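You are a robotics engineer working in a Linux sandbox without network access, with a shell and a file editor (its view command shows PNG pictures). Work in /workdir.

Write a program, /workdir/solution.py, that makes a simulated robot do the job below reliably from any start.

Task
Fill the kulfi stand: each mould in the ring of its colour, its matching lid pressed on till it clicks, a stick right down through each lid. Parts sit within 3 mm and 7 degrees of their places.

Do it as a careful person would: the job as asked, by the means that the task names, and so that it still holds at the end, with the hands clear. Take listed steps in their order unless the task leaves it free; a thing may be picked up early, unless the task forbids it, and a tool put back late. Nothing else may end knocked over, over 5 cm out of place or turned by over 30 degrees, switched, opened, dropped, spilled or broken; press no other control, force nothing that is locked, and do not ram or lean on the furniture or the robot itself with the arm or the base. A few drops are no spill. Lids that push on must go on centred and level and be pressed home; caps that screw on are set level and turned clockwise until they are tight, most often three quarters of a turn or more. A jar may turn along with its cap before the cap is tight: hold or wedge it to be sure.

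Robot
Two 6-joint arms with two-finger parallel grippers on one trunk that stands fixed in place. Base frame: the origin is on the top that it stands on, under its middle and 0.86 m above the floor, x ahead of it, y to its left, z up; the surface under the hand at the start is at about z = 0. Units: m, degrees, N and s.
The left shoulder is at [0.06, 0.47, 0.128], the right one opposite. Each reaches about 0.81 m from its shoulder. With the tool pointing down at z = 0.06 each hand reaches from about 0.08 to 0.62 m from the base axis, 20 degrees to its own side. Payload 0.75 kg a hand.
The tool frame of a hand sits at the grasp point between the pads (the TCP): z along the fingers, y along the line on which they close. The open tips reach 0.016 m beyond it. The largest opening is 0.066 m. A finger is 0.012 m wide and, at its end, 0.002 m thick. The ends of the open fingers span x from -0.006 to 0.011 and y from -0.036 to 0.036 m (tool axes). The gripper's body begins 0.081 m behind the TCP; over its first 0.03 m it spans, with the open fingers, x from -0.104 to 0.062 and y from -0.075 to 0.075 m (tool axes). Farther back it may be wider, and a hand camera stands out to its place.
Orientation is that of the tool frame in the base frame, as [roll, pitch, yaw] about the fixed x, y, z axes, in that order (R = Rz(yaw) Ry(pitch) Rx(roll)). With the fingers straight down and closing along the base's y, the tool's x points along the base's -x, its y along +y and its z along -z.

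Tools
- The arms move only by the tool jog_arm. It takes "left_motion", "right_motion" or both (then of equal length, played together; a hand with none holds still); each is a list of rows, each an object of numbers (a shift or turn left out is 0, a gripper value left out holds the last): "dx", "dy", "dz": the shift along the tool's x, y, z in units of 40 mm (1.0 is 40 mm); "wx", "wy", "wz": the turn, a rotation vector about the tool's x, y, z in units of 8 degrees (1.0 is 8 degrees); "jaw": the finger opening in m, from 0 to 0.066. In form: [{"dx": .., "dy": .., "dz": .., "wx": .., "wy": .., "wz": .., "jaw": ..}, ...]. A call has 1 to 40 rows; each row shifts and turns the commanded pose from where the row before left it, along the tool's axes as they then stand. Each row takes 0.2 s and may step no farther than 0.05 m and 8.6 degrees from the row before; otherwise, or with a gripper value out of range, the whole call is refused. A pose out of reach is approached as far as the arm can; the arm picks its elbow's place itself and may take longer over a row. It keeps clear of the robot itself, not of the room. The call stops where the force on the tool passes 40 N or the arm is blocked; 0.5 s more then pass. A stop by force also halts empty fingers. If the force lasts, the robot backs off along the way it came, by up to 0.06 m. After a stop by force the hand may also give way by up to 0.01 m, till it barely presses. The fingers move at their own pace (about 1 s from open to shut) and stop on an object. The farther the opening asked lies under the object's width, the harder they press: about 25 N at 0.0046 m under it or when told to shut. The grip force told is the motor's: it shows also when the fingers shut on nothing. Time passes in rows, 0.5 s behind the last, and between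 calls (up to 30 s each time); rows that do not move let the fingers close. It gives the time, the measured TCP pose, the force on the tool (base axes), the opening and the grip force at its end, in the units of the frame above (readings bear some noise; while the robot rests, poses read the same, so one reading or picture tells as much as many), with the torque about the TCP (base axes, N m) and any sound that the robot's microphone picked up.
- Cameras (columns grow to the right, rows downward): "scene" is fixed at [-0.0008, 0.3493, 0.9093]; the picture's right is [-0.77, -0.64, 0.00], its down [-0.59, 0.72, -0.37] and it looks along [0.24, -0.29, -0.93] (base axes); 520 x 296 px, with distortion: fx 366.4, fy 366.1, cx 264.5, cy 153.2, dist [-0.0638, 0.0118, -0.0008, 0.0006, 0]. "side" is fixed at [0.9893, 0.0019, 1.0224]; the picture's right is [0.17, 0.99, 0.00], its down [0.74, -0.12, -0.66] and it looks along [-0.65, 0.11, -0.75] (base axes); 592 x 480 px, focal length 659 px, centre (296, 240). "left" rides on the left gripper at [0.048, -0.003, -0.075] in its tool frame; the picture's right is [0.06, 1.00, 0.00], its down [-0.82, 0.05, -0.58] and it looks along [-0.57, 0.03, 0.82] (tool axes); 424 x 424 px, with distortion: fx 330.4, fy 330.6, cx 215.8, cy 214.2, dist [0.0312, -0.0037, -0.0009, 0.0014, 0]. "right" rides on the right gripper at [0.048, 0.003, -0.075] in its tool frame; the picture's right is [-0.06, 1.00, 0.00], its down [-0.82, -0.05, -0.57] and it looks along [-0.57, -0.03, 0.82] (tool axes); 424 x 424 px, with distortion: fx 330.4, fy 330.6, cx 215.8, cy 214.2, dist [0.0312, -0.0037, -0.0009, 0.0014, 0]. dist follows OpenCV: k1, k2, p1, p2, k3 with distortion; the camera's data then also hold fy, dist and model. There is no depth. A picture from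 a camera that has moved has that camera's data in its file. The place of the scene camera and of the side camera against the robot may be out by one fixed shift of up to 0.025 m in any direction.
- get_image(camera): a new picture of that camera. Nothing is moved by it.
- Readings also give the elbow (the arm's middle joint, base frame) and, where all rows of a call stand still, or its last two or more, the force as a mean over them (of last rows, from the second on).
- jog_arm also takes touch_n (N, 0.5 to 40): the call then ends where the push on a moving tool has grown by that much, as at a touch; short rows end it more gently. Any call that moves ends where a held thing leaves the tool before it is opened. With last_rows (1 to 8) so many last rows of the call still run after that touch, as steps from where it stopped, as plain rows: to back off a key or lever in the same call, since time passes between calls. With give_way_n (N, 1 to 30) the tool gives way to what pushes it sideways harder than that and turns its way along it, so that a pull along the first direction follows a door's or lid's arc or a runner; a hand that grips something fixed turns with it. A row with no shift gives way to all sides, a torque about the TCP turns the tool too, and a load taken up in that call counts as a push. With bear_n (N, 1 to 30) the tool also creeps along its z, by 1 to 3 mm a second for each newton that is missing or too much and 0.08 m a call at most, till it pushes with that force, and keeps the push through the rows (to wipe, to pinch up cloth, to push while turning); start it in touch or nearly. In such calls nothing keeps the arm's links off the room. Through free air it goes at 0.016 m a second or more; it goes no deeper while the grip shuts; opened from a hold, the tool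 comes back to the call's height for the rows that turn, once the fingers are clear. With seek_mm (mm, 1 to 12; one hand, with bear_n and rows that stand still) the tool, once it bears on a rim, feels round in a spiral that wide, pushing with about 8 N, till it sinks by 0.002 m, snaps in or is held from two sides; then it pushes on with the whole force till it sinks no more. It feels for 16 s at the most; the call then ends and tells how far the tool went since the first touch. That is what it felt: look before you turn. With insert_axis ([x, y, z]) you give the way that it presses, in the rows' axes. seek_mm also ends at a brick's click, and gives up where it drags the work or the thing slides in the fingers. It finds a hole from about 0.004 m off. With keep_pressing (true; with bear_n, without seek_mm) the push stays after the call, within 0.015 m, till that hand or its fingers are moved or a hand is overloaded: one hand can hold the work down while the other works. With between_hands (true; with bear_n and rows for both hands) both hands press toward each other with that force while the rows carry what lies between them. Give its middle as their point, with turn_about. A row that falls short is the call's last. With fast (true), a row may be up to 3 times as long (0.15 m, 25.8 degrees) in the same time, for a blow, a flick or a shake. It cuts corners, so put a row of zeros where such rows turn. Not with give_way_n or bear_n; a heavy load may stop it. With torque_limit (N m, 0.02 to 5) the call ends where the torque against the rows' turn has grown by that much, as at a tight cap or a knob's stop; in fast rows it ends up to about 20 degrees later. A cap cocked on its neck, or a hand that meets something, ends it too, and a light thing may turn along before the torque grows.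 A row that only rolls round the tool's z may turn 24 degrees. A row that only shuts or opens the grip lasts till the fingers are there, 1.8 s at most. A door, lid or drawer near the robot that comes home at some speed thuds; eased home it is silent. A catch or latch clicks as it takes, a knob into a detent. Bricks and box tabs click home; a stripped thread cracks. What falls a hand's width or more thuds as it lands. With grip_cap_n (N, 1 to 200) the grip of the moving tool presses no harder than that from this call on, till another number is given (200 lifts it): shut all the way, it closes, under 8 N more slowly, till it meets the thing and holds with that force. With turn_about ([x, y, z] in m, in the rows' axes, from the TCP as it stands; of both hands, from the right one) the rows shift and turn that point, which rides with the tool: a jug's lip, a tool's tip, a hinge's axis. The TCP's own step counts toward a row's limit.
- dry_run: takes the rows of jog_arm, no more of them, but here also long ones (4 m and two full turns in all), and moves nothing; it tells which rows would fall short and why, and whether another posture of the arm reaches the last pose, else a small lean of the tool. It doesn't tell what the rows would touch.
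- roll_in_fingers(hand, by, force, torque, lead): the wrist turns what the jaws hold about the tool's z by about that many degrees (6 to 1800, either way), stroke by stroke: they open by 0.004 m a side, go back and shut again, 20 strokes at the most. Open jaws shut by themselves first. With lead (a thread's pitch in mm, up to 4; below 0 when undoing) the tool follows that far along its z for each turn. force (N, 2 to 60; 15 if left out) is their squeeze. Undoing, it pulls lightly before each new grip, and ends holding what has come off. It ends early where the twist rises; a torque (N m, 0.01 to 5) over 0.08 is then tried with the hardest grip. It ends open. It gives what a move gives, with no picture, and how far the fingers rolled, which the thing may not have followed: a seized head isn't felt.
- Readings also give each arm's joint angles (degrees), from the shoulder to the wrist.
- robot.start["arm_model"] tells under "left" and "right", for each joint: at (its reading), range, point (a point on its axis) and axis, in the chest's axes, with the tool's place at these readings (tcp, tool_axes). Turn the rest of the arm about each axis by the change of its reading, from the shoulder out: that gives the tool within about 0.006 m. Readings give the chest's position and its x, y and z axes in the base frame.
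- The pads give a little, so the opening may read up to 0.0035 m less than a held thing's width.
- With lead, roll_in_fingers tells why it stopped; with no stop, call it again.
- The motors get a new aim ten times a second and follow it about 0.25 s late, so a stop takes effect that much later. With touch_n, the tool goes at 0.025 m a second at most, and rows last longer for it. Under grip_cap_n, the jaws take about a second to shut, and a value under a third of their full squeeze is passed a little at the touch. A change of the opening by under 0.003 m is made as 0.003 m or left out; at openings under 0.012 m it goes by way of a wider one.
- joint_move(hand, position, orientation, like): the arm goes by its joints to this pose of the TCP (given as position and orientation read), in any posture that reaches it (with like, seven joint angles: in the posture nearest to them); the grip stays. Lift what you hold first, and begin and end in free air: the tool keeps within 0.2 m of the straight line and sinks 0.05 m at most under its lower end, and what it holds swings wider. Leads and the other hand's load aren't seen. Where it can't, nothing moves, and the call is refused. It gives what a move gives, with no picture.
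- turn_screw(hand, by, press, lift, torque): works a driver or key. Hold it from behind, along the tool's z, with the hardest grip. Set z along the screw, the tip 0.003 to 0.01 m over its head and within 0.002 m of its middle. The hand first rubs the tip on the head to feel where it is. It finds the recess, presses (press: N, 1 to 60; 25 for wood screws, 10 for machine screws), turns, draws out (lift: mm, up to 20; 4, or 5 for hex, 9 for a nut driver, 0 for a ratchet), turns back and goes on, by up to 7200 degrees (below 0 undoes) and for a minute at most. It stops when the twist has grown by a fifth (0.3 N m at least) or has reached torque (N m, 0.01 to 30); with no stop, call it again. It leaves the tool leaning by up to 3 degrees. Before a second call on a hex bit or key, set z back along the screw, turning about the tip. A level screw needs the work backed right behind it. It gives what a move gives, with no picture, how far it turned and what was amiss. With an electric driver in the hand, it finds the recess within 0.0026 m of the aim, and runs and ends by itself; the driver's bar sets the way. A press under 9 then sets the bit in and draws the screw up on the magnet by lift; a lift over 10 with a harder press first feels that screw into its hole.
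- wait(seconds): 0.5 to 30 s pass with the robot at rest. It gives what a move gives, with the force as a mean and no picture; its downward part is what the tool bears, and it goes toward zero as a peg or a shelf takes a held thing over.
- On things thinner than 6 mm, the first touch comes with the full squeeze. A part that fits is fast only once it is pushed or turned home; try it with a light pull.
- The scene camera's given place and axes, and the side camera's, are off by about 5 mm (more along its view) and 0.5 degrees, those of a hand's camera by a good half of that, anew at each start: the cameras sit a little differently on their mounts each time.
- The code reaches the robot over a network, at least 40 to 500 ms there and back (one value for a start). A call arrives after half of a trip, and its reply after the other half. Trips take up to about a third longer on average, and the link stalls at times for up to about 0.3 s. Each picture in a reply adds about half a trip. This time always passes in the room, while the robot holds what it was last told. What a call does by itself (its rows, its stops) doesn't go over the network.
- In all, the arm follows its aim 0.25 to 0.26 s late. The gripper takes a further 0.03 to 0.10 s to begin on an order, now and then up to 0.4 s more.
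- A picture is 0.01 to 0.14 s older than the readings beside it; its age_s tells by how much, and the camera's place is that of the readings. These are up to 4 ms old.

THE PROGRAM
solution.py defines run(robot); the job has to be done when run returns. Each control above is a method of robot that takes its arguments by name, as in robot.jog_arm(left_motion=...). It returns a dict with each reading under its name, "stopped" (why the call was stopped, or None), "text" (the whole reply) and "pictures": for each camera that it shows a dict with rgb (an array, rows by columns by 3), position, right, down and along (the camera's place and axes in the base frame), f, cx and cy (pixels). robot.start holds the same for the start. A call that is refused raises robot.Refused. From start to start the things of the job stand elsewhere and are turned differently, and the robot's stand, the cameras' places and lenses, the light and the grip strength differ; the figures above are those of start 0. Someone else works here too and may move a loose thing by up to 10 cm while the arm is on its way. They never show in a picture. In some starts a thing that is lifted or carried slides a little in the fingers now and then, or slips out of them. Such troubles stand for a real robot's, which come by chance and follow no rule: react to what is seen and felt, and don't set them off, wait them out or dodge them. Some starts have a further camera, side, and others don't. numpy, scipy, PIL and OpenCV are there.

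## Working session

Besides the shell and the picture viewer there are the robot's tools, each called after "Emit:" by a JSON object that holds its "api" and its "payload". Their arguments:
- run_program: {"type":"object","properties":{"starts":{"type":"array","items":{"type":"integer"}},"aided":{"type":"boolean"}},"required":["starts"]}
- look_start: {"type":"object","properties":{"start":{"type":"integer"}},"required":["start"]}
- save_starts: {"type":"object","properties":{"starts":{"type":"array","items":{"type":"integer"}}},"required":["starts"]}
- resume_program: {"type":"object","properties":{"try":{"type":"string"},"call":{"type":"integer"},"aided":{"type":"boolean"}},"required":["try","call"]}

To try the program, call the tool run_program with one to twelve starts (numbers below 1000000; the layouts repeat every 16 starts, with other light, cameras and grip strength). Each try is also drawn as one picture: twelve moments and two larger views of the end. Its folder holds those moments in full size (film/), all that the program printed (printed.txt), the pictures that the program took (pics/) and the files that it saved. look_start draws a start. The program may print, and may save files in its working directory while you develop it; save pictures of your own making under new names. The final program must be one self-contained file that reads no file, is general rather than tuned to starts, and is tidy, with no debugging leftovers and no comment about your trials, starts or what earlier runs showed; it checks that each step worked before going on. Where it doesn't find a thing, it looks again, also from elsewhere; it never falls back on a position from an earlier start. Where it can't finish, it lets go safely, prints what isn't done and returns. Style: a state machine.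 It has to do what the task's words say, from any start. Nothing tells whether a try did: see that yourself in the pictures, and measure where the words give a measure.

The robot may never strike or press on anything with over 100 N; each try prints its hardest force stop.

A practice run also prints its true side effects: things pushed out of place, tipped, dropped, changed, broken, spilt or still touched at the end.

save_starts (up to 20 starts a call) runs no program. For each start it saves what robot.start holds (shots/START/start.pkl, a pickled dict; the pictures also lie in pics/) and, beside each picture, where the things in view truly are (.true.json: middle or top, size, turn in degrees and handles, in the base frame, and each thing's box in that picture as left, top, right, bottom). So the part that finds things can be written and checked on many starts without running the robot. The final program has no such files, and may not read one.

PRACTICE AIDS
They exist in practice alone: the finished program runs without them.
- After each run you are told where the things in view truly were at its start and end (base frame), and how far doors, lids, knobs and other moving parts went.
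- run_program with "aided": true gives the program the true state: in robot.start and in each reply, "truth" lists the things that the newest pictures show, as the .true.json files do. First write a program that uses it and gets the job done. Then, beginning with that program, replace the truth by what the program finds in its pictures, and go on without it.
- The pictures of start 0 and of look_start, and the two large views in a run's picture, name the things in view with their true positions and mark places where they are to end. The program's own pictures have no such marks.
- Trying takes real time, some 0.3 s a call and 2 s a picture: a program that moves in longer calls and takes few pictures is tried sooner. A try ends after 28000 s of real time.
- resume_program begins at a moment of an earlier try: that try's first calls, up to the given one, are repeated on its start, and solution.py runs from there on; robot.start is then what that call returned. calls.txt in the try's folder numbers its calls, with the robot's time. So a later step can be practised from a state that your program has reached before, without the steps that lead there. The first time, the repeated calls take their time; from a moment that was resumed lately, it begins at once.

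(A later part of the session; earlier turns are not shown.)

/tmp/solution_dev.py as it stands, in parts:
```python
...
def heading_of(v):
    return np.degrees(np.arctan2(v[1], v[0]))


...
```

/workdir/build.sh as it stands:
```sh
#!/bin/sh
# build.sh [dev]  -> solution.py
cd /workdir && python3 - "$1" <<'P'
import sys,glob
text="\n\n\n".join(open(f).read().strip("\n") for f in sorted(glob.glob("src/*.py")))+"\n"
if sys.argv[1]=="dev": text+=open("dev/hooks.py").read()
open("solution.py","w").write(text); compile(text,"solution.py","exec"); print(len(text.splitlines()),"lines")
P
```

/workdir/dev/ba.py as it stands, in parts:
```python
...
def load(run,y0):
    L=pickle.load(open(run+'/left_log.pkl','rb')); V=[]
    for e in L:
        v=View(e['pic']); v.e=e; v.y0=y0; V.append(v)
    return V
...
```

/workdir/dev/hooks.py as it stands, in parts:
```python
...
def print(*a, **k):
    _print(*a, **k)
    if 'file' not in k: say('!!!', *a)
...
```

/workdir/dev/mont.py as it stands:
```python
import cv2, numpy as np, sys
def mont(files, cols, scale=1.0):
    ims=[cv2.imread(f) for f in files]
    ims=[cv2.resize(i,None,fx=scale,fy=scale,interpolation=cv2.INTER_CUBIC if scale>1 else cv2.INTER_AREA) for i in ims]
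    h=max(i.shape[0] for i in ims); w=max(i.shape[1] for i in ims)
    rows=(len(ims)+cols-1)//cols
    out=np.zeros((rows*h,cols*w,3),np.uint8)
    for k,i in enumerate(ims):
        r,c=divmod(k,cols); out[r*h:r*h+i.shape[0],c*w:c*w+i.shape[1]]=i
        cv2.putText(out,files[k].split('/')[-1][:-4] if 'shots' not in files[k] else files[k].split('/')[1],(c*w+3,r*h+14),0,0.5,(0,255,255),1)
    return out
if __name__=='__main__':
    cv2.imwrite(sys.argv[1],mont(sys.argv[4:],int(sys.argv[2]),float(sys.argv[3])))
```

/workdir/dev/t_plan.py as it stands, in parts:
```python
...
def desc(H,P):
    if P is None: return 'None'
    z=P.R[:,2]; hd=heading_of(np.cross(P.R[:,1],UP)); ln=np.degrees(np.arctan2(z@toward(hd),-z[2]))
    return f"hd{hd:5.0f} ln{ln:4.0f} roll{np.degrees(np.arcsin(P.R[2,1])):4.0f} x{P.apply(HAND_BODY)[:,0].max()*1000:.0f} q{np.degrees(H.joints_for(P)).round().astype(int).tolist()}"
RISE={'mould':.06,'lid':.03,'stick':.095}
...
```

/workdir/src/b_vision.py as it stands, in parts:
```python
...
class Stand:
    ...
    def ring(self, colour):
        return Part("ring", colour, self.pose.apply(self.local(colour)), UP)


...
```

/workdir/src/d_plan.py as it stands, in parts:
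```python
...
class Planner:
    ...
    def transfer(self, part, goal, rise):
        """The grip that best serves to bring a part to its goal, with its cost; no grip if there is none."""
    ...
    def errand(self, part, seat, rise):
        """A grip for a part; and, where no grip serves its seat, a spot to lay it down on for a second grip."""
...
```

```bash
cd /workdir && cat src/e_job.py; cat dev/hooks.py
```

```text
# ------------------------------------------------------------------------------------------ job

KINDS = ("mould", "lid", "stick")
DEPTH = {"mould": MOULD_DEPTH, "lid": LID_DEPTH, "stick": STICK_DEPTH}
HOVER = 0.025
MOST_TRIES = 6

# Where the camera looks, from the stand's middle (away from the robot, and to the worker's side),
# then which way it looks and how far off the vertical.
TOUR = [(0.0, 0.0, 0, 20), (0.0, 0.09, 60, 8), (-0.14, 0.18, -30, 5), (-0.14, 0.18, -50, 30), (0.08, 0.18, -90, 5),
        (0.0, -0.09, -150, 5), (-0.16, -0.05, -90, 20), (0.0, -0.09, -90, 22), (0.02, -0.09, -55, 22)]


class State(Enum):
    PREPARE = auto()
    SURVEY = auto()
    CHOOSE = auto()
    APPROACH = auto()
    GRIP = auto()
    CARRY = auto()
    SET_DOWN = auto()
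    CHECK = auto()
    PRESS = auto()
    RECOVER = auto()
    FINISH = auto()
    END = auto()


class Job:
    """The state machine. A step is a kind of part and the colour of the ring that it goes to."""

    def __init__(self, robot):
        self.robot = robot
        self.hand = self.stand = self.area = self.calibration = None
        self.loose, self.holders, self.failed_grips = [], [], []
        self.seated, self.clicked, self.tries = {}, set(), Counter()
        self.step = self.part = self.grip = self.held = self.release = self.spot = None
        self.surveyed = False

    def run(self):
        handlers = {State.PREPARE: self.prepare, State.SURVEY: self.survey, State.CHOOSE: self.choose,
                    State.APPROACH: self.approach, State.GRIP: self.take, State.CARRY: self.carry,
                    State.SET_DOWN: self.set_down, State.CHECK: self.check, State.PRESS: self.press,
                    State.RECOVER: self.recover, State.FINISH: self.finish}
        state, setbacks = State.PREPARE, 0
        while state is not State.END:
            try:
                state = handlers[state]()
            except (Setback, self.robot.Refused) as reason:
                print(f"{state.name.lower()}: {reason}")
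                setbacks += 1
                hopeless = self.area is None or setbacks > 30
                state = State.END if state is State.FINISH else State.FINISH if hopeless else State.RECOVER
        missing = [f"the {kind} at the {colour} ring" for kind in KINDS for colour in COLOURS
                   if not self.done((kind, colour))]
        print("Not done: " + ", ".join(missing) if missing else "The stand is filled.")

    # ------------------------------------------------------------------------ what is known

    def done(self, step):
        return step in self.seated and (step[0] != "lid" or step in self.clicked)

    def below(self, step):
        """The ring and the parts that a step's part goes onto."""
        kind, colour = step
        return [self.stand.ring(colour)] + [self.seated.get((other, colour)) for other in KINDS[:KINDS.index(kind)]]

    def mouth(self, step):
        base = self.below(step)[-1]
        return base.at(base.height)

    def seat(self, step):
        """The step's part as it is to end."""
        kind, colour = step
        return Part(kind, "wood" if kind == "stick" else colour, self.mouth(step) - DEPTH[kind] * UP, UP,
                    0.0 if kind == "lid" else DEPTH[kind])

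    def in_place(self, part, step):
        seat = self.seat(step)
        mark = part.at(DEPTH[part.kind]) - seat.at(DEPTH[part.kind])
        return np.hypot(*mark[:2]) < 0.003 and part.tilt < 5 and mark[2] < (0.0042 if part.kind == "lid" else 0.0025)

    def alike(self, part):
        """The known things that share a part's colour."""
        rings = [self.stand.ring(colour) for colour in COLOURS]
        return [other for other in rings + self.loose + list(self.seated.values())
                if other.colour == part.colour and other.kind != part.kind]

    def planner(self, spare=()):
        parts = [part for part in self.loose + list(self.seated.values()) if part not in spare]
        return Planner(self.hand, self.area, parts, self.holders, self.failed_grips)

    def travel(self, pose, jaw=None):
        self.hand.glide(self.planner().route(pose, self.hand.gap if jaw is None else jaw, self.held), jaw)

    def look_at(self, point, distance, heading, slant):
        pose = self.planner().viewpoint(point, distance, heading, slant, self.held)
        if pose is None:
            raise Setback("no place to look from")
        self.travel(pose, OPEN if self.held is None else None)
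        return self.hand.look()

    def examine(self, views, step):
        """The step's part, if the views show it in or on its seat."""
        seat = self.seat(step)
        search = Search(views, seat.colour, [part for part in self.below(step) if part.kind != "mould"], self.area)
        rises = [0.001] if seat.kind == "lid" else np.arange(0, DEPTH[seat.kind], 0.006)
        guess = max((replace(seat.shifted(rise * UP), sunk=max(seat.sunk - rise, 0.0)) for rise in rises), key=search.score)
        shift, tilt = {"mould": (0.003, 4), "lid": (0.002, 5), "stick": ((0.0007, 0.0007, 0.004), 1.5)}[seat.kind]
        fit = fit_part(views, guess, shift, tilt, (12, 8, 5, 3, 2),
                       [part for part in self.below(step) if part.colour == seat.colour])
        return fit.part if fit.quality > 0.5 and search.score(fit.part) > 0.3 else None

    # ------------------------------------------------------------------------------- states

    def prepare(self):
        """Find the stand, choose the arm that is nearer to it, and send the other one out of the way."""
        hands = [Hand(self.robot, side) for side in ("left", "right")]
        self.stand = first_stand(self.robot, hands)
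        self.hand, idle = sorted(hands, key=lambda hand: flat_distance(hand.chain.shoulder, self.stand.centre))
        park(idle)
        self.area, self.calibration = Area(self.stand), Calibration(self.hand, self.stand)
        return State.SURVEY

    def survey(self):
        """Look over the whole work area, and find out anew what is seated and where the rest lies."""
        views, side = [], self.hand.chain.sign
        swing = 25 * ((self.tries["survey"] + 1) % 3 - 1)
        self.tries["survey"] += 1
        for across, along, heading, slant in TOUR:
            point = self.area.pose.apply([across, along * side, 0.04])
            views.append(self.look_at(point, 0.32, (heading + swing) * side, slant))
            if not self.seated:
                self.calibration.add(views[-1])
        self.area = Area(self.stand)
        self.loose = []
        for colour in COLOURS:
            self.review(views, colour)
        for colour in (*COLOURS, "wood"):
            known = [part for part in self.loose + list(self.seated.values()) if part.colour == colour]
            wanted = [kind for kind in KINDS for ring in COLOURS
                      if colour == ("wood" if kind == "stick" else ring)]
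            for part in known:
                wanted.remove(part.kind)
            search = Search(views, colour, known + [self.stand.ring(colour)] if colour in COLOURS else known, self.area)
            while wanted and (part := search.find(set(wanted))):
                wanted.remove(part.kind)
                self.loose.append(part)
        for part in self.loose:
            self.area.take_in(part)
        self.holders = self.holders or [part.foot for part in self.loose if part.kind == "stick" and part.tilt < 10]
        self.surveyed = True
        return State.CHOOSE

    def review(self, views, colour):
        """Settle what the views show at one ring."""
        for kind in KINDS:
            step = (kind, colour)
            if step in self.seated:
                part = self.seated[step]
                seen, filled, _ = np.transpose([view.overlap(part, view.labels(part.colour)) for view in views])
                if seen @ filled >= 0.5 * seen.sum():
                    continue
                for lost in KINDS[KINDS.index(kind):]:
                    self.seated.pop((lost, colour), None)
                    self.clicked.discard((lost, colour))
            part = self.examine(views, step) if self.tries[step] else None
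            if part is not None and self.in_place(part, step):
                self.seated[step] = part
                continue
            self.loose += [] if part is None else [part]
            return

    def choose(self):
        """Take up the next step: all moulds first, upright ones before lying ones, then lids, then sticks."""
        for kind in KINDS:
            steps = [(kind, colour) for colour in COLOURS if not self.done((kind, colour))
                     and self.tries[kind, colour] < MOST_TRIES
                     and all(self.done((other, colour)) for other in KINDS[:KINDS.index(kind)])]
            pairs = [(step, part) for step in steps
                     for part in ([self.seated[step]] if step in self.seated else self.loose)
                     if part.kind == kind and part.colour in ("wood", step[1])]
            if pairs:
                self.step, self.part = min(pairs, key=self.urgency)
                self.tries[self.step] += 1
                self.surveyed = False
                return State.PRESS if self.step in self.seated else State.APPROACH
            if steps:
                self.tries.update(steps * 2)
                return State.SURVEY
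        return State.FINISH if self.surveyed else State.SURVEY

    def urgency(self, pair):
        step, part = pair
        return (self.tries[step] // 2, part.tilt > 45, flat_distance(self.mouth(step), self.hand.chain.shoulder),
                -flat_distance(part.foot, self.hand.chain.shoulder))

    def approach(self):
        """Plan a grip, go to it, and see that the part is still there."""
        part, seat = self.part, self.seat(self.step)
        planner = self.planner([part, *self.below(self.step)])
        self.grip, self.spot = planner.errand(part, seat, DEPTH[part.kind] + HOVER)
        self.failed_grips.append(self.grip)
        self.travel(backed_off(self.grip), OPEN)
        if not self.hand.reaches(self.grip):
            return State.CHOOSE
        view = self.hand.look()
        if not self.still_there(view, part):
            return State.SURVEY
        fit = fit_part([view], part, (0.002, 0.002, 0.0007), 1.5, (12, 8, 5, 3, 2), self.alike(part))
        if fit.quality > 0.6:
            self.loose[self.loose.index(part)] = self.part = fit.part
            self.grip = grip_pose(fit.part, turn_onto(part.axis, fit.part.axis) @ self.grip.R) or self.grip
        return State.GRIP

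    def still_there(self, view, part):
        seen, filled, _ = view.overlap(part, view.labels(part.colour))
        return seen < 0.15 or filled > (0.5 if part.kind == "stick" else 0.7)

    def take(self):
        """Close in on the part, grip it and lift it."""
        hand, part, handling = self.hand, self.part, HANDLING[self.part.kind]
        hand.line(backed_off(self.grip, 0.028), 0.015)
        if not self.still_there(hand.look(), part):
            raise Setback(f"the {part.name} is no longer there")
        hand.line(self.grip, 0.008, handling.opening)
        hand.centre(GRIP_POINT, self.grip.apply(GRIP_POINT), 0.0015, 2)
        hand.jaws(0.0, handling.force)
        if not handling.hold[0] < hand.gap < handling.hold[1]:
            raise Setback(f"the {part.name} is not between the fingers")
        held = part.carried(hand.pose.inverse())
        self.held = replace(held, foot=held.foot * [1, 0, 1], axis=unit(held.axis * [1, 0, 1]), sunk=0.0)
        self.loose.remove(part)
        self.failed_grips.pop()
        hand.line(hand.pose.shifted(max(handling.lift, part.sunk + 0.015) * UP), 0.012)
        return State.CARRY

    def measure_held(self, view):
        """Find anew how the part lies in the fingers; it may have slid or swung about the pads."""
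        pose, handling = self.hand.pose, HANDLING[self.held.kind]
        if not handling.hold[0] < self.hand.gap < handling.hold[1]:
            raise Setback(f"the {self.held.name} has left the fingers")
        clutter, fits = self.alike(self.held), []
        for swing in (0, -6, 6, -12, 12, -20, 20):
            R = rot_y(np.radians(swing))
            guess = self.held.carried(pose @ Pose(GRIP_POINT - R @ GRIP_POINT, R))
            fits.append(fit_part([view], guess, 0.003, 6, (20, 12, 8, 5, 3, 2), clutter))
            if len(fits) > 2 and max(fit.quality for fit in fits) > 0.9:
                break
        fit = max(fits, key=lambda fit: fit.quality + 0.03 * (fit is fits[0]))
        if fit.quality < 0.7:
            raise Setback(f"the {self.held.name} cannot be made out in the fingers")
        self.held = fit.part.carried(pose.inverse())

    def goal(self):
        """Where the held part is to be set down, and how deep it goes in."""
        return (self.spot, 0.0) if self.spot else (self.seat(self.step), DEPTH[self.step[0]])

    def carry(self):
        """Bring the part over its goal, and see how it is held there."""
        goal, depth = self.goal()
        cost, self.release = self.planner(self.below(self.step)).release(self.held, goal, depth + HOVER)
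        if cost == np.inf:
            raise Setback(f"the {goal.name} cannot be set down as it is held")
        self.travel(self.release.shifted((depth + HOVER) * UP))
        view = self.hand.look()
        self.measure_held(view)
        if goal.kind == "stick" and not self.spot:
            view.hidden |= view.cover([self.held.carried(self.hand.pose)], 3)
            ring, mould, lid = self.below(self.step)
            fit = fit_part([view], lid, (0.0015, 0.0015, 0.0004), 1.5, (8, 5, 3, 2), [ring, mould])
            if fit.quality > 0.7:
                self.seated["lid", lid.colour] = fit.part
        return State.SET_DOWN

    def set_down(self):
        """Centre the part over its goal, let it down while feeling for resistance, and let go."""
        hand, (goal, depth) = self.hand, self.goal()
        self.release = pose_for(self.held, goal, self.release.R)
        hand.line(self.release.shifted((depth + 0.005) * UP), 0.008)
        self.measure_held(hand.look())
        held, entry = self.held, self.held.at(0.0 if depth else self.held.height / 2)
        if angle_between(hand.pose.R @ held.axis, goal.axis) > 4:
            raise Setback(f"the {held.name} has turned in the fingers")
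        place = goal.at(0.0 if depth else goal.height / 2)
        hand.centre(entry, place, 0.0012 if goal.kind == "mould" else 0.0006)
        if depth > 0.02:
            if hand.lower(entry, place[2] + depth - 0.009, 6, 0.002) > 0.003:
                raise Setback(f"the {held.name} does not go in")
            hand.centre(entry, place, 0.0012, 2)
        if hand.lower(entry, place[2] + 0.001 * (goal.kind == "lid"), 9) > 0.004:
            raise Setback(f"the {held.name} does not go down")
        hand.jaws(HANDLING[goal.kind].opening)
        self.held = None
        hand.line(backed_off(hand.pose, 0.04), 0.015)
        if self.spot:
            self.loose.append(self.spot)
            return State.SURVEY
        self.seated[self.step] = goal
        return State.CHECK

    def check(self):
        """Look at the part that has just been set down or pressed."""
        seat = self.seat(self.step)
        heading = heading_of(-self.hand.pose.R[:, 0])
        view = self.look_at(seat.at(seat.height - 0.01), 0.18, heading, 38)
        part = self.examine([view], self.step)
        if part is None or not self.in_place(part, self.step):
            self.loose.append(self.seated.pop(self.step))
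            self.clicked.discard(self.step)
            return State.SURVEY
        self.seated[self.step] = part
        return State.CHOOSE if self.done(self.step) else State.PRESS

    def press(self):
        """Press a lid with a fingertip on each side of its boss, harder and harder till it clicks."""
        hand, lid = self.hand, self.seated[self.step]
        poses = self.planner([lid, *self.below(self.step)]).grips(replace(lid, axis=UP), 0)
        if not poses:
            raise Setback(f"the {lid.name} cannot be reached")
        pose = poses[0][1]
        self.travel(pose.shifted(0.03 * UP), 0.028)
        hand.line(pose.shifted(0.002 * UP), 0.008)
        hand.centre(GRIP_POINT, pose.apply(GRIP_POINT), 0.001, 3)
        hand.nudge((pose.p[2] - 0.002 - hand.pose.p[2]) * UP)
        rest = hand.aimed
        for force in range(6, 35, 4):
            hand.push(rest, force)
            if hand.reply.get("heard") or hand.force[2] > 31:
                break
        self.clicked.add(self.step)
        hand.follow([rest])
        hand.line(hand.pose.shifted(0.04 * UP), 0.015)
        return State.CHECK

    def recover(self):
        """After a setback: go on with a part that is still held, else let go, draw back and look anew."""
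        hand = self.hand
        hold = (0, 0) if self.held is None else HANDLING[self.held.kind].hold
        self.tries[self.step] += self.held is not None
        if hold[0] < hand.gap < hold[1] and self.tries[self.step] < MOST_TRIES:
            goal, depth = self.goal()
            sunk = goal.bottom + depth - self.held.carried(hand.pose).bottom
            hand.line(hand.pose.shifted(max(sunk + HOVER, 0.01) * UP), 0.012)
            return State.CARRY
        self.held = None
        hand.jaws(min(hand.gap + 0.025, OPEN))
        hand.glide(joint_path([hand.joints, hand.raised(hand.joints, 0.06)]))
        return State.SURVEY

    def finish(self):
        if self.area is not None:
            self.travel(self.planner().viewpoint(self.stand.centre, 0.32, 0, 30))
        return State.END


def park(hand):
    """Lift a hand and take it to its own side, high over everything."""
    target = Pose(np.array([0.3, 0.46 * hand.chain.sign, 0.3]), aim(0))
    lifted = hand.raised(hand.joints, max(0.27 - hand.pose.p[2], 0.0))
    hand.glide(joint_path([hand.joints, lifted, hand.joints_for(target)]))


def first_stand(robot, hands):
    """Look for the stand: from the fixed cameras, again with the arms out of the way, then from the hands."""
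    def views():
        fixed = [name for name in ("scene", "side") if name in robot.start["pictures"]]
        for name in fixed:
            yield View(robot.start["pictures"][name], camera_pose(robot.start["pictures"][name]))
        for hand in hands:
            park(hand)
        for name in fixed:
            picture = robot.get_image(camera=name)["pictures"][name]
            yield View(picture, camera_pose(picture))
        for hand in hands:
            for y, heading in ((0.4, -30), (0.3, -60), (0.15, -30), (0.1, -90)):
                pose = Pose(np.array([0.25, y * hand.chain.sign, 0.28]), aim(heading * hand.chain.sign, -10))
                hand.glide(joint_path([hand.joints, hand.joints_for(pose)]))
                yield hand.look()
            park(hand)

    for view in views():
        if (stand := find_stand(view)) is not None:
            return stand
    raise Setback("the stand was not found")


def run(robot):
    Job(robot).run()


# ---- development hooks (never part of the final program)
import pickle as _pk, time as _tm, traceback as _tb
np.set_printoptions(linewidth=220, suppress=True, precision=1)
class _Rec:
    def __init__(s, robot):
        s.r = robot; s.start = robot.start; s.Refused = robot.Refused; s.log = [('start', {}, robot.start)]; s.f = open('log.txt', 'w'); s.clock = 0
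    def __getattr__(s, n):
        def call(**k):
            r = getattr(s.r, n)(**k); s.log.append((n, k, {a: b for a, b in r.items() if a != 'text'})); s.clock = r.get('clock', s.clock)
            ex = {a: b for a, b in r.items() if not a.startswith(('left_', 'right_', 'chest', 'clock', 'text', 'truth', 'pictures', 'left joints', 'right joints', 'taken', 'stops so far')) and b is not None}
            if ex: say('   #', n, ex)
            return r
        return call
RB = JOB = None
def say(*a):
    if RB: print(f'{len(RB.log)-1:3d} {RB.clock:4.0f}', *a, file=RB.f); RB.f.flush()
def _pr(p): return 'None' if p is None else f'{p.name} mid {p.middle*1000} ax {p.axis*57.3}'
def _true(p):
    r = next((r for n, k, r in RB.log[::-1] if n == 'get_image'), RB.start)
    name = {'mould': f'{p.colour} kulfi mould', 'lid': f'{p.colour} mould lid', 'stick': 'kulfi stick'}.get(p.kind)
    ts = [t for t in r.get('truth', []) if t['name'] == name]
    if not ts or JOB.stand is None: return ''
    off = np.append(JOB.stand.centre[:2] - [0.32, round(JOB.stand.centre[1] * 20) / 20], 0)
    t = min(ts, key=lambda t: np.linalg.norm(t['centre'] - p.middle))
    return f"| err {(p.middle - off - t['centre'])*1000} tilt {p.tilt:.0f}/{t['tilt']}"
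def _annotate(view, parts, tag, scale=2):
    im = cv2.resize(view.rgb[..., ::-1].astype(np.uint8), None, fx=scale, fy=scale, interpolation=cv2.INTER_CUBIC)
    for c in cv2.findContours(cv2.resize(view.hidden.astype(np.uint8), None, fx=scale, fy=scale), cv2.RETR_LIST, cv2.CHAIN_APPROX_NONE)[0]: cv2.drawContours(im, [c], 0, (90, 90, 90), 1)
    for p in parts:
        if p is None or ((p.middle - view.camera.p) @ view.camera.R[:, 2]) < 0.02: continue
        for q in view.project(view.outline(p)[0])[::2]: cv2.circle(im, tuple(np.round(((q + 0.5) * scale - 0.5) * 8).astype(int).tolist()), 8, (255, 255, 255), -1, cv2.LINE_AA, 3)
    cv2.putText(im, f'{view.n} {tag}', (8, 28), 0, 0.9, (0, 255, 255), 2)
    cv2.imwrite(f'a{view.n:03d}_{tag}.jpg', im)
_STATE = ['']; _VIEWS = []
def _wrap(cls, name, after):
    f = getattr(cls, name)
    def g(self, *a, **k):
        r = f(self, *a, **k); after(self, r, *a, **k); return r
    setattr(cls, name, g)
def _looked(h, v): v.n = len(RB.log) - 1; _VIEWS.append(v); del _VIEWS[:-12]
_wrap(Hand, 'look', _looked)
def _pose(P):
    z = P.R[:, 2]; hd = heading_of(np.cross(P.R[:, 1], UP)); return f"{P.p*1000} hd {hd:.0f} ln {np.degrees(np.arctan2(z@toward(hd),-z[2])):.0f}"
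def _moved(h, r, path, jaw=None, **o):
    if h is JOB.hand: say('     mv', len(path), _pose(h.pose), 'lead', (h.pose_at(h.aimed).p - h.pose.p) * 1000, 'F', h.force, 'gap %.1f' % (h.gap * 1000), 'q', np.degrees(h.joints).round().astype(int).tolist() if len(path) > 8 else '')
_wrap(Hand, 'follow', _moved)
_wrap(Hand, "lower", lambda h, r, point, height, *a, **k: say('    lowered: left %.1f' % (r * 1000), 'point', h.pose.apply(point) * 1000))
_wrap(Hand, 'centre', lambda h, r, point, place, *a: say('    centred: miss', (h.pose.apply(point) - place) * 1000))
_wrap(Calibration, 'add', lambda c, r, v: say('    cal', r, 'err %.2f' % c.error if c.views else '', np.degrees(c.hand.errors[:6]), c.hand.errors[6:9] * 1000, 'z %.1f' % (c.hand.errors[12] * 1e3), c.stand.centre * 1000, '%.2f' % c.stand.heading))
_fit_part = fit_part
def fit_part(views, guess, *a, **k):
    f = _fit_part(views, guess, *a, **k)
    if len(views) == 1:
        say('    fit', _pr(f.part), 'moved', (f.part.middle - guess.middle) * 1000, 'seen %.2f q %.2f' % (f.seen, f.quality), _true(f.part)); _annotate(views[0], [f.part], _STATE[0])
    return f
def _still(j, r, view, part):
    say('    still', r, np.array(view.overlap(part, view.labels(part.colour))) * 100)
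    if not r or _STATE[0] == 'take': _annotate(view, [part], _STATE[0])
_wrap(Job, 'still_there', _still)
def _state(name):
    f = getattr(Job, name)
    def g(self):
        _STATE[0] = name; t = _tm.process_time()
        if name != 'choose': say(name.upper(), self.step, self.tries[self.step])
        r = f(self)
        if name == 'survey':
            for p in self.loose: say('  loose', _pr(p), _true(p))
            say('  seated', [k for k in self.seated], 'cpu %.1f' % (_tm.process_time() - t))
            for v in _VIEWS[-len(TOUR):]: _annotate(v, self.loose + list(self.seated.values()), 'survey')
        return r
    setattr(Job, name, g)
for _n in ('prepare', 'survey', 'choose', 'approach', 'take', 'carry', 'set_down', 'check', 'press', 'recover', 'finish'): _state(_n)
_print = print
def print(*a, **k):
    _print(*a, **k)
    if 'file' not in k: say('!!!', *a)
def run(robot):
    global RB, JOB
    RB = _Rec(robot); JOB = Job(RB)
    try: JOB.run()
    except Exception: say(_tb.format_exc()); raise
    finally: _pk.dump(RB.log, open('log.pkl', 'wb'))
```

```bash
cd /workdir; cat dev/t_plan.py dev/layouts.py dev/t_survey.py dev/replay.py; ls runs
```

```text
from layouts import *
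import time
def desc(H,P):
    if P is None: return 'None'
    z=P.R[:,2]; hd=heading_of(np.cross(P.R[:,1],UP)); ln=np.degrees(np.arctan2(z@toward(hd),-z[2]))
    return f"hd{hd:5.0f} ln{ln:4.0f} roll{np.degrees(np.arcsin(P.R[2,1])):4.0f} x{P.apply(HAND_BODY)[:,0].max()*1000:.0f} q{np.degrees(H.joints_for(P)).round().astype(int).tolist()}"
RISE={'mould':.06,'lid':.03,'stick':.095}
for i in map(int,sys.argv[1:]):
    s,H,S,parts=layout(i); A=Area(S); holders=[p.foot for p in parts if p.kind=='stick']; seated=[]
    print('layout',i)
    order=sorted([p for p in parts if p.kind=='mould'],key=lambda p:p.tilt>45)+[p for p in parts if p.kind=='lid']+[p for p in parts if p.kind=='stick'][::-1]
    k=0
    for p in order:
        col=p.colour
        if p.kind=='stick': col=COLOURS[::-1][k]; k+=1
        z={'mould':.0175,'lid':.0835,'stick':.026}[p.kind]; goal=Part(p.kind,p.colour,S.ring(col).foot*[1,1,0]+z*UP,UP)
        parts.remove(p); A.take_in(p); t=time.time()
        Pl=Planner(H,A,parts+[q for q in seated if flat_distance(q.foot,goal.foot)>.01],holders)
        cost,G=Pl.transfer(p,goal,RISE[p.kind]); R=None
        if G is not None: R=Pl.release(p.carried(G.inverse()),goal,RISE[p.kind])[1]
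        if (cost>2.0 and p.kind!="mould") or len(sys.argv)<3: print(f"  {p.name:12s} {(p.middle*1000).round()} t{p.tilt:3.0f} c{cost:5.1f} {desc(H,G)} -> {desc(H,R)} {time.time()-t:.1f}s")
        seated.append(goal)
from exp import *
import json
def things(i):
    T={}
    for c in('scene','side','left','right'):
        for t in json.load(open(f'/workdir/shots/{i}/pics/000_{c}.true.json'))['things']: T[(t['name'],tuple(t['centre']))]=t
    return list(T.values())
def layout(i,mouth=180):
    s=pickle.load(open(f'/workdir/shots/{i}/start.pkl','rb')); parts=[]; T=things(i)
    y0=round([t for t in T if t['name']=='kulfi stick'][0]['centre'][1]+.224,2)
    for t in T:
        w=t['name'].split(); c=np.array(t['centre'])
        if t['name'].endswith('kulfi mould'):
            ax=UP if t['tilt']<45 else unit(toward(mouth if np.isscalar(mouth) else mouth.get((i,w[0]),180))+0.1*UP); parts.append(Part('mould',w[0],c-ax*.0375,ax))
        elif t['name'].endswith('mould lid'):
            ax=rot_y(np.radians(t['tilt']))@UP; parts.append(Part('lid',w[0],c-ax*.0115,ax))
    parts+=[Part('stick','wood',np.array([x,y0-.224,.008]),UP,HOLDER_DEPTH) for x in(.236,.296,.356,.416)]
    S=Stand(np.array([.32,y0,RING_TOP]),90,dict(zip(COLOURS,[-1.5,-.5,.5,1.5])))
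    class R: start=s
    return s,Hand(R,'left'),S,parts
import sys; sys.path.insert(0,'/workdir/dev')
import exp
from replay import *
for run in sys.argv[1:]:
    J,views,truth,log=tour(run); t=time.time()
    it=iter(views); J.look_at=lambda *a: next(it); J.calibration.add=lambda v: True
    J.survey(); print(run,'cal %.2f'%J.calibration.error,'found',len(J.loose),'cpu %.1f'%(time.time()-t))
    for p in J.loose:
        S=Search(views,p.colour,[q for q in J.loose if q is not p and q.colour==p.colour]+([J.stand.ring(p.colour)] if p.colour in COLOURS else []),J.area)
        f=fit_part(views,p,1e-5,1e-3,(2,),S.known)
        print('  %-13s'%p.name,true_of(J,truth,p),'score %.2f q %.2f'%(S.score(p),f.quality))
from exp import *
class Replay:
    """Feeds the tour pictures of a logged run to a fresh Job."""
    class Refused(Exception): pass
def tour(run, first=0):
    log=pickle.load(open(f'/workdir/runs/{run}/log.pkl','rb'))
    R=Replay(); R.start=log[0][2]; J=Job(R)
    J.hand=H=Hand(R,'left'); views=[]; truth={}
    y0=None
    pics=[]
    for n,k,r in log[1:]:
        if 'left_position' in r: H.take(r)
        if n=='get_image' and k['camera']=='left':
            R.get_image=lambda camera,r=r: r
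            pics.append((H.look(),r))
            if len(pics)==len(TOUR): break
    for v,r in pics:
        for t in r.get('truth',[]): truth[t['name'] if t['name']!='kulfi stick' else 'stick %.2f'%t['centre'][0]]=t
    y0=round([t for n,t in truth.items() if n.startswith('stick')][0]['centre'][1]+.224,2)
    J.stand=Stand(np.array([0.32,y0,RING_TOP]),90,dict(zip(COLOURS,[-1.5,-.5,.5,1.5]))); J.area=Area(J.stand); J.calibration=Calibration(H,J.stand)
    views=[v for v,r in pics]
    for v in views: J.calibration.add(v)
    for v in views: v.camera=H.camera_at(v.joints)
    J.area=Area(J.stand); J.off=np.append(J.stand.centre[:2]-[0.32,y0],0)
    return J,views,truth,log
def true_of(J,truth,p):
    name={'mould':f'{p.colour} kulfi mould','lid':f'{p.colour} mould lid','stick':'kulfi stick'}[p.kind]
    ts=[t for t in truth.values() if t['name']==name]
    if not ts: return ''
    t=min(ts,key=lambda t:np.linalg.norm(t['centre']-p.middle))
    return f"err {(p.middle-J.off-t['centre'])*1000} tilt {p.tilt:.0f}/{t['tilt']}"
def all_views(run):
    """Every hand picture of a run with the calibration of its first tour: {call: (view, pose, truth list, gap)}"""
    J,views,truth,log=tour(run); H=J.hand; R=J.robot; out={}
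    for i,(n,k,r) in enumerate(log):
        if i and 'left_position' in r: H.take(r)
        if n=='get_image' and k['camera']=='left':
            R.get_image=lambda camera,r=r: r
            v=H.look(); v.n=i; v.pose=H.pose; v.truth={t['name']+(' %.2f'%t['centre'][0] if 'stick' in t['name'] else ''):t for t in r.get('truth',[])}; v.gap=H.gap; out[i]=v
    return J,out,log
def crop(v,parts,c,half=45,s=4,marks=()):
    q=v.project(c); x0,y0=np.int32(q)-half
    M=np.array([[s,0,-s*x0+ (s-1)/2],[0,s,-s*y0+(s-1)/2]],float)
    im=cv2.warpAffine(v.rgb[...,::-1].astype(np.uint8),M,(2*half*s,)*2,flags=cv2.INTER_CUBIC)
    dot=lambda u,col: cv2.circle(im,tuple(np.round((M@np.append(u,1))*8).astype(int).tolist()),8,col,-1,cv2.LINE_AA,3)
    for p,col in parts:
        for u in v.project(v.outline(p)[0])[::2]: dot(u,col)
    for pts,col in marks:
        for u in v.project(pts): dot(u,col)
    cv2.putText(im,str(getattr(v,'n','')),(4,16),0,0.5,(0,255,255),1)
    return im
def sheet(tiles,cols,name='/tmp/m.png'):
    tiles=list(tiles)
    while len(tiles)%cols: tiles.append(tiles[0]*0)
    cv2.imwrite(name,np.vstack([np.hstack(tiles[i:i+cols]) for i in range(0,len(tiles),cols)]))
002_start0
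003_start0
003_start10
003_start12
004_start12
005_start10
006_start12
007_start10
008_start12
009_start12
010_start12
011_start0
011_start1
011_start12
011_start2
012_start0
```

```bash
cd /workdir && cat dev/exp.py | head -20; python3 - <<'P'
import re
s=open('dev/t_plan.py').read()
s=s.replace("RISE={'mould':.06,'lid':.03,'stick':.095}","RISE={k:DEPTH[k]+HOVER for k in DEPTH}")
s=s.replace("S.ring(col).foot*[1,1,0]+z*UP,UP)","S.ring(col).foot*[1,1,0]+z*UP,UP,0.0 if p.kind=='lid' else DEPTH[p.kind])")
s=s.replace("""        if (cost>2.0 and p.kind!="mould") or len(sys.argv)<3: print(""","""        if p.kind=='mould' and cost>=9:
            try:
                G2,spot=Pl.errand(p,goal,RISE[p.kind]); print('     relay',desc(H,G2),None if spot is None else ((spot.middle*1000).round(),round(heading_of(spot.axis)),desc(H,Pl.transfer(spot,goal,RISE[p.kind])[1])))
            except Setback as e: print('     !!',e)
        if cost>2.0 or len(sys.argv)<3: print(""")
open('dev/t_plan.py','w').write(s)
P
./build.sh; cd dev; (python3 t_plan.py 0 1 2 3 4 5 6 7 > /tmp/p1.txt 2>&1 &  python3 t_plan.py 8 9 10 11 12 13 14 15 > /tmp/p2.txt 2>&1; wait); cat /tmp/p1.txt /tmp/p2.txt
```

```text
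import sys, pickle, time
for f in ('a_base','b_vision','c_hand','d_plan','e_job'): exec(compile(open(f'/workdir/src/{f}.py').read(),f,'exec'),globals())
np.set_printoptions(linewidth=220,suppress=True,precision=2)
class Rec:
    def __init__(s,robot): s.r=robot; s.start=robot.start; s.Refused=robot.Refused; s.log=[('start',{},robot.start)]; s.f=open('log.txt','w')
    def __getattr__(s,n):
        def call(**k):
            r=getattr(s.r,n)(**k); s.log.append((n,k,r))
            ex={a:b for a,b in r.items() if not a.startswith(('left_','right_','chest','clock','text','truth','pictures','left joints','right joints','taken')) and b is not None}
            if ex: s.say('   #',len(s.log)-1,n,ex)
            return r
        return call
    def say(s,*a): print(*a,file=s.f); s.f.flush()
    def save(s): pickle.dump(s.log,open('log.pkl','wb'))
def setup(robot):
    rb=Rec(robot); H=Hand(rb,'left'); O=Hand(rb,'right')
    if O.pose.p[1]>-0.3:
        O.line(O.pose.shifted([0,0,0.06])); O.line(Pose(np.array([0.33,-0.35,0.28]),aim(0)))
    st=[t for t in robot.start['truth'] if t['name']=='kulfi stick'][0]['centre'][1]+0.2243
    S=Stand(np.array([0.325,st+0.01,RING_TOP]),90,dict(zip(COLOURS,[-1.5,-.5,.5,1.5]))); C=Calibration(H,S)
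1434 lines
layout 0
     relay hd   -2 ln  -1 roll  15 x219 q[75, -11, 147, -4, 59, 76] (array([225.,  90.,  27.]), 90, 'hd  -91 ln  56 roll  15 x293 q[54, 8, 146, -42, -34, 3]')
  yellow mould [133. 318.  18.] t 84 c 14.6 hd  178 ln   6 roll -15 x183 q[72, -10, 146, 1, 60, -109] -> hd    0 ln  90 roll  -0 x233 q[77, 25, 143, 77, -87, -11] 3.2s
  yellow lid   [481.  98.  18.] t 16 c  7.8 hd  180 ln -14 roll   0 x521 q[45, 40, 67, -11, 63, -131] -> hd  -45 ln -30 roll  -0 x455 q[43, 23, 86, -1, 101, -2] 1.0s
layout 1
  blue lid     [482. 277.  18.] t 16 c  9.0 hd  180 ln -14 roll   0 x522 q[27, 21, 100, -9, 46, -147] -> hd   30 ln -30 roll  -0 x472 q[42, 26, 80, 29, 84, 67] 2.0s
layout 2
  green mould  [138.  58.  18.] t 84 c  8.0 hd    2 ln  25 roll -15 x177 q[94, 16, 115, -38, 44, 126] -> hd -165 ln -60 roll  -0 x282 q[76, 18, 117, -67, 70, -48] 0.9s
  yellow lid   [467. 111.  20.] t  0 c  3.7 hd -150 ln -25 roll   0 x498 q[51, 40, 70, -27, 68, -90] -> hd  -45 ln -25 roll   0 x449 q[43, 20, 90, -1, 96, -2] 2.1s
layout 3
  yellow mould [126. 294.  19.] t 84 c  3.7 hd   -2 ln  50 roll  15 x106 q[119, 7, 145, -39, 71, 138] -> hd  -75 ln -35 roll   0 x418 q[50, 26, 89, -14, 98, -22] 1.1s
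  blue mould   [138. 222.  19.] t 84 c  3.4 hd   -0 ln  49 roll   0 x118 q[112, 10, 139, -50, 66, 148] -> hd -150 ln -35 roll   0 x337 q[70, 26, 88, -36, 76, -68] 1.0s
layout 4
  yellow lid   [452.  82.  20.] t  0 c  2.9 hd  180 ln  -5 roll   0 x503 q[46, 42, 62, -4, 72, -133] -> hd  -45 ln  -5 roll   0 x425 q[42, 6, 105, 0, 74, -3] 2.4s
  blue lid     [442. 286.  20.] t  0 c  2.5 hd  135 ln -15 roll   0 x501 q[23, 14, 112, 9, 40, 152] -> hd  -60 ln -15 roll   0 x418 q[56, 33, 66, -1, 97, -4] 2.8s
layout 5
  yellow lid   [464. 114.  20.] t  0 c  5.3 hd -135 ln -25 roll   0 x512 q[51, 44, 62, -25, 78, -78] -> hd  -45 ln -25 roll   0 x449 q[43, 20, 90, -1, 96, -2] 2.4s
  blue lid     [491. 288.  16.] t 12 c  9.3 hd  180 ln -18 roll   0 x523 q[26, 20, 103, -12, 41, -146] -> hd   30 ln -30 roll  -0 x472 q[42, 26, 80, 29, 84, 67] 1.7s
layout 6
  yellow mould [138. 287.  18.] t 84 c  3.7 hd   -2 ln  45 roll  15 x130 q[112, 4, 145, -39, 68, 132] -> hd   75 ln -40 roll   0 x419 q[20, 4, 125, 49, 59, 65] 1.2s
  yellow lid   [487.  85.  17.] t 14 c  8.4 hd  180 ln -16 roll   0 x523 q[46, 42, 64, -13, 63, -129] -> hd  -45 ln -30 roll   0 x455 q[43, 23, 86, -1, 101, -2] 1.0s
layout 7
  red mould    [120.  70.  18.] t 84 c  6.1 hd    2 ln  25 roll -15 x159 q[97, 14, 117, -39, 44, 129] -> hd -150 ln -60 roll  -0 x305 q[71, 14, 126, -62, 75, -42] 1.1s
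     !! the yellow mould cannot be reached
  yellow mould [120. 344.  18.] t 84 c  inf None -> None 13.5s
  yellow lid   [450.  38.  20.] t  0 c  2.4 hd -150 ln -10 roll   0 x502 q[52, 53, 42, -10, 84, -97] -> hd  -45 ln -10 roll   0 x432 q[47, 16, 92, 0, 82, 2] 2.2s
  blue lid     [438. 268.  20.] t  0 c  2.9 hd  135 ln -10 roll   0 x503 q[26, 16, 107, 4, 47, 159] -> hd  -60 ln -10 roll   0 x414 q[58, 39, 54, 0, 97, -2] 2.6s
  stick        [416. -74.  62.] t  0 c  2.8 hd   90 ln -50 roll   0 x491 q[47, 40, 67, 49, 43, 109] -> hd -135 ln -50 roll   0 x341 q[66, 10, 113, -46, 83, -52] 1.1s
  stick        [356. -74.  62.] t  0 c  4.8 hd  150 ln -50 roll   0 x354 q[71, 33, 79, -53, 39, -104] -> hd -135 ln -50 roll   0 x341 q[70, 20, 98, -44, 89, -54] 1.3s
layout 8
     !! the yellow mould cannot be reached
  yellow mould [115. 339.  19.] t 84 c  inf None -> None 13.7s
  blue mould   [130. 248.  18.] t 84 c  3.5 hd   -0 ln  49 roll   0 x110 q[116, 8, 143, -48, 66, 151] -> hd -150 ln -35 roll   0 x337 q[70, 26, 88, -36, 76, -68] 1.0s
  yellow lid   [464.  75.  20.] t  0 c  5.3 hd  180 ln  -5 roll   0 x515 q[46, 46, 56, -4, 75, -133] -> hd  -45 ln  -5 roll   0 x425 q[42, 6, 105, 0, 74, -3] 2.4s
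layout 9
  red mould    [135. 209.  19.] t 84 c  2.6 hd   -0 ln  49 roll   0 x115 q[112, 12, 136, -50, 67, 147] -> hd   45 ln -35 roll   0 x466 q[5, 8, 117, 27, 80, 40] 0.9s
  blue lid     [480. 318.  18.] t 17 c  8.8 hd  180 ln -13 roll   0 x522 q[22, 19, 104, -7, 45, -154] -> hd   30 ln -30 roll   0 x472 q[38, 20, 90, 28, 83, 61] 1.7s
layout 10
  yellow mould [193. 440.  46.] t  0 c  2.4 hd   15 ln -35 roll   0 x368 q[0, -7, 138, 8, 83, 11] -> hd  -45 ln -35 roll   0 x466 q[33, 18, 102, -7, 95, -11] 2.8s
  yellow lid   [441. 147.  20.] t  0 c  2.6 hd  -60 ln  20 roll   0 x509 q[37, 24, 96, 11, 42, -30] -> hd  -30 ln  20 roll   0 x397 q[27, -20, 135, 2, 45, -4] 2.6s
layout 11
  yellow lid   [479.  41.  19.] t 18 c 11.9 hd  151 ln -20 roll   9 x529 q[45, 41, 67, 4, 51, -165] -> hd  -45 ln -35 roll  -0 x466 q[43, 26, 82, -1, 106, -2] 0.8s
  blue lid     [487. 381.  17.] t 13 c  4.6 hd  165 ln -32 roll   3 x502 q[9, 11, 124, 24, 14, 153] -> hd -165 ln -45 roll  -0 x309 q[74, 20, 97, -49, 70, -70] 1.9s
layout 12
layout 13
  blue mould   [137. 272.  18.] t 84 c  3.5 hd   -0 ln  49 roll   0 x117 q[117, 5, 148, -48, 65, 153] -> hd -150 ln -35 roll   0 x337 q[70, 26, 88, -36, 76, -68] 1.0s
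  yellow lid   [492. 130.  16.] t 12 c  8.6 hd  180 ln -18 roll   0 x524 q[43, 36, 77, -15, 55, -130] -> hd  -45 ln -30 roll  -0 x455 q[43, 23, 86, -1, 101, -2] 1.3s
  blue lid     [453. 283.  20.] t  0 c  3.3 hd  135 ln -20 roll   0 x506 q[22, 13, 114, 14, 35, 147] -> hd  -60 ln -20 roll   0 x423 q[56, 37, 59, -2, 104, -4] 3.0s
layout 14
  yellow mould [138. 281.  19.] t 84 c  3.3 hd   -0 ln  49 roll   0 x118 q[118, 3, 150, -47, 65, 154] -> hd   75 ln -35 roll   0 x418 q[30, 6, 119, 44, 53, 79] 1.1s
  yellow lid   [479.  70.  19.] t 18 c  7.2 hd  180 ln -17 roll   0 x514 q[48, 43, 62, -14, 64, -127] -> hd  -45 ln -35 roll  -0 x466 q[47, 33, 70, 1, 111, 2] 1.1s
  stick        [416. -74.  62.] t  0 c  2.8 hd   90 ln -50 roll   0 x491 q[47, 40, 67, 49, 43, 109] -> hd -135 ln -50 roll   0 x341 q[66, 10, 113, -46, 83, -52] 1.2s
  stick        [356. -74.  62.] t  0 c  4.8 hd  150 ln -50 roll   0 x354 q[71, 33, 79, -53, 39, -104] -> hd -135 ln -50 roll   0 x341 q[70, 20, 98, -44, 89, -54] 1.4s
layout 15
  blue mould   [136. 244.  19.] t 84 c  3.4 hd   -0 ln  49 roll   0 x116 q[114, 8, 143, -49, 66, 150] -> hd -150 ln -35 roll   0 x337 q[70, 26, 88, -36, 76, -68] 1.0s
  yellow lid   [491.  55.  16.] t 12 c  9.4 hd  165 ln -23 roll   3 x522 q[47, 41, 69, -13, 49, -140] -> hd  -45 ln -35 roll  -0 x466 q[43, 26, 82, -1, 106, -2] 0.9s
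  blue lid     [440. 309.  20.] t  0 c  2.8 hd -150 ln  -5 roll   0 x499 q[25, 17, 105, -5, 55, -122] -> hd  -60 ln  -5 roll   0 x409 q[55, 25, 77, 0, 83, -5] 2.8s
```

```bash
cd /workdir && python3 - <<'P'
import json
for i in (7,):
    T={}
    for c in('scene','side','left','right'):
        for t in json.load(open(f'/workdir/shots/{i}/pics/000_{c}.true.json'))['things']: T[(t['name'],tuple(t['centre']))]=t
    for t in T.values(): print({k:v for k,v in t.items() if k!='box'})
P
python3 dev/mont.py /tmp/m.png 2 1.6 shots/7/pics/000_scene.png shots/8/pics/000_scene.png shots/7/pics/000_side.png shots/8/pics/000_side.png
```

```text
{'name': 'red kulfi mould', 'centre': [0.12, 0.07, 0.018], 'size': [0.044, 0.043, 0.075], 'yaw': 85.0, 'tilt': 85, 'foot_top_z': [-0.016, 0.052]}
{'name': 'kulfi stick', 'centre': [0.236, -0.074, 0.062], 'size': [0.014, 0.014, 0.108], 'yaw': -90.0, 'tilt': 1, 'foot_top_z': [0.008, 0.116]}
{'name': 'yellow kulfi mould', 'centre': [0.12, 0.344, 0.018], 'size': [0.044, 0.043, 0.075], 'yaw': 83.0, 'tilt': 85, 'foot_top_z': [-0.015, 0.052]}
{'name': 'kulfi stick', 'centre': [0.296, -0.074, 0.062], 'size': [0.014, 0.014, 0.108], 'yaw': -90.0, 'tilt': 1, 'foot_top_z': [0.008, 0.116]}
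{'name': 'green kulfi mould', 'centre': [0.188, -0.046, 0.046], 'size': [0.044, 0.043, 0.075], 'yaw': 9.0, 'tilt': 0, 'foot_top_z': [0.008, 0.083]}
{'name': 'kulfi stick', 'centre': [0.356, -0.074, 0.062], 'size': [0.014, 0.014, 0.108], 'yaw': -90.0, 'tilt': 1, 'foot_top_z': [0.008, 0.116]}
{'name': 'blue kulfi mould', 'centre': [0.208, 0.219, 0.046], 'size': [0.044, 0.043, 0.075], 'yaw': -147.0, 'tilt': 0, 'foot_top_z': [0.008, 0.083]}
{'name': 'kulfi stick', 'centre': [0.416, -0.075, 0.062], 'size': [0.014, 0.014, 0.108], 'yaw': -90.0, 'tilt': 1, 'foot_top_z': [0.008, 0.116]}
{'name': 'red mould lid', 'centre': [0.355, 0.365, 0.02], 'size': [0.051, 0.051, 0.023], 'yaw': -90.0, 'tilt': 0, 'foot_top_z': [0.008, 0.031]}
{'name': 'yellow mould lid', 'centre': [0.45, 0.038, 0.02], 'size': [0.051, 0.051, 0.023], 'yaw': -159.0, 'tilt': 0, 'foot_top_z': [0.008, 0.031]}
{'name': 'green mould lid', 'centre': [0.265, 0.365, 0.02], 'size': [0.051, 0.051, 0.023], 'yaw': -90.0, 'tilt': 0, 'foot_top_z': [0.008, 0.031]}
{'name': 'blue mould lid', 'centre': [0.438, 0.268, 0.02], 'size': [0.051, 0.051, 0.023], 'yaw': -172.0, 'tilt': 0, 'foot_top_z': [0.008, 0.031]}
{'name': 'grey parts board', 'centre': [0.325, 0.15, 0.024], 'size': [0.52, 0.3, 0.048], 'yaw': -90.0, 'tilt': 0, 'foot_top_z': [0.0, 0.048]}
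{'name': 'kulfi stand', 'centre': [0.32, 0.15, 0.032], 'size': [0.284, 0.068, 0.047], 'yaw': -90.0, 'tilt': 0, 'foot_top_z': [0.008, 0.055]}
{'name': 'lime press lever', 'centre': [0.655, 0.33, 0.307], 'handles': [[0.694, 0.33, 0.414]], 'moves': 'turns', 'axis': [0.0, 1.0, 0.0], 'pivot': [0.638, 0.33, 0.192], 'now': 100.0, 'shut_open': [0.0, 100.0]}
{'name': 'coconut scraper crank', 'centre': [0.46, -0.227, 0.11], 'handles': [[0.46, -0.361, 0.06]], 'moves': 'turns', 'axis': [0.0, -1.0, 0.0], 'pivot': [0.46, -0.306, 0.125], 'now': 0.0, 'shut_open': [0.0, 360.0]}
```

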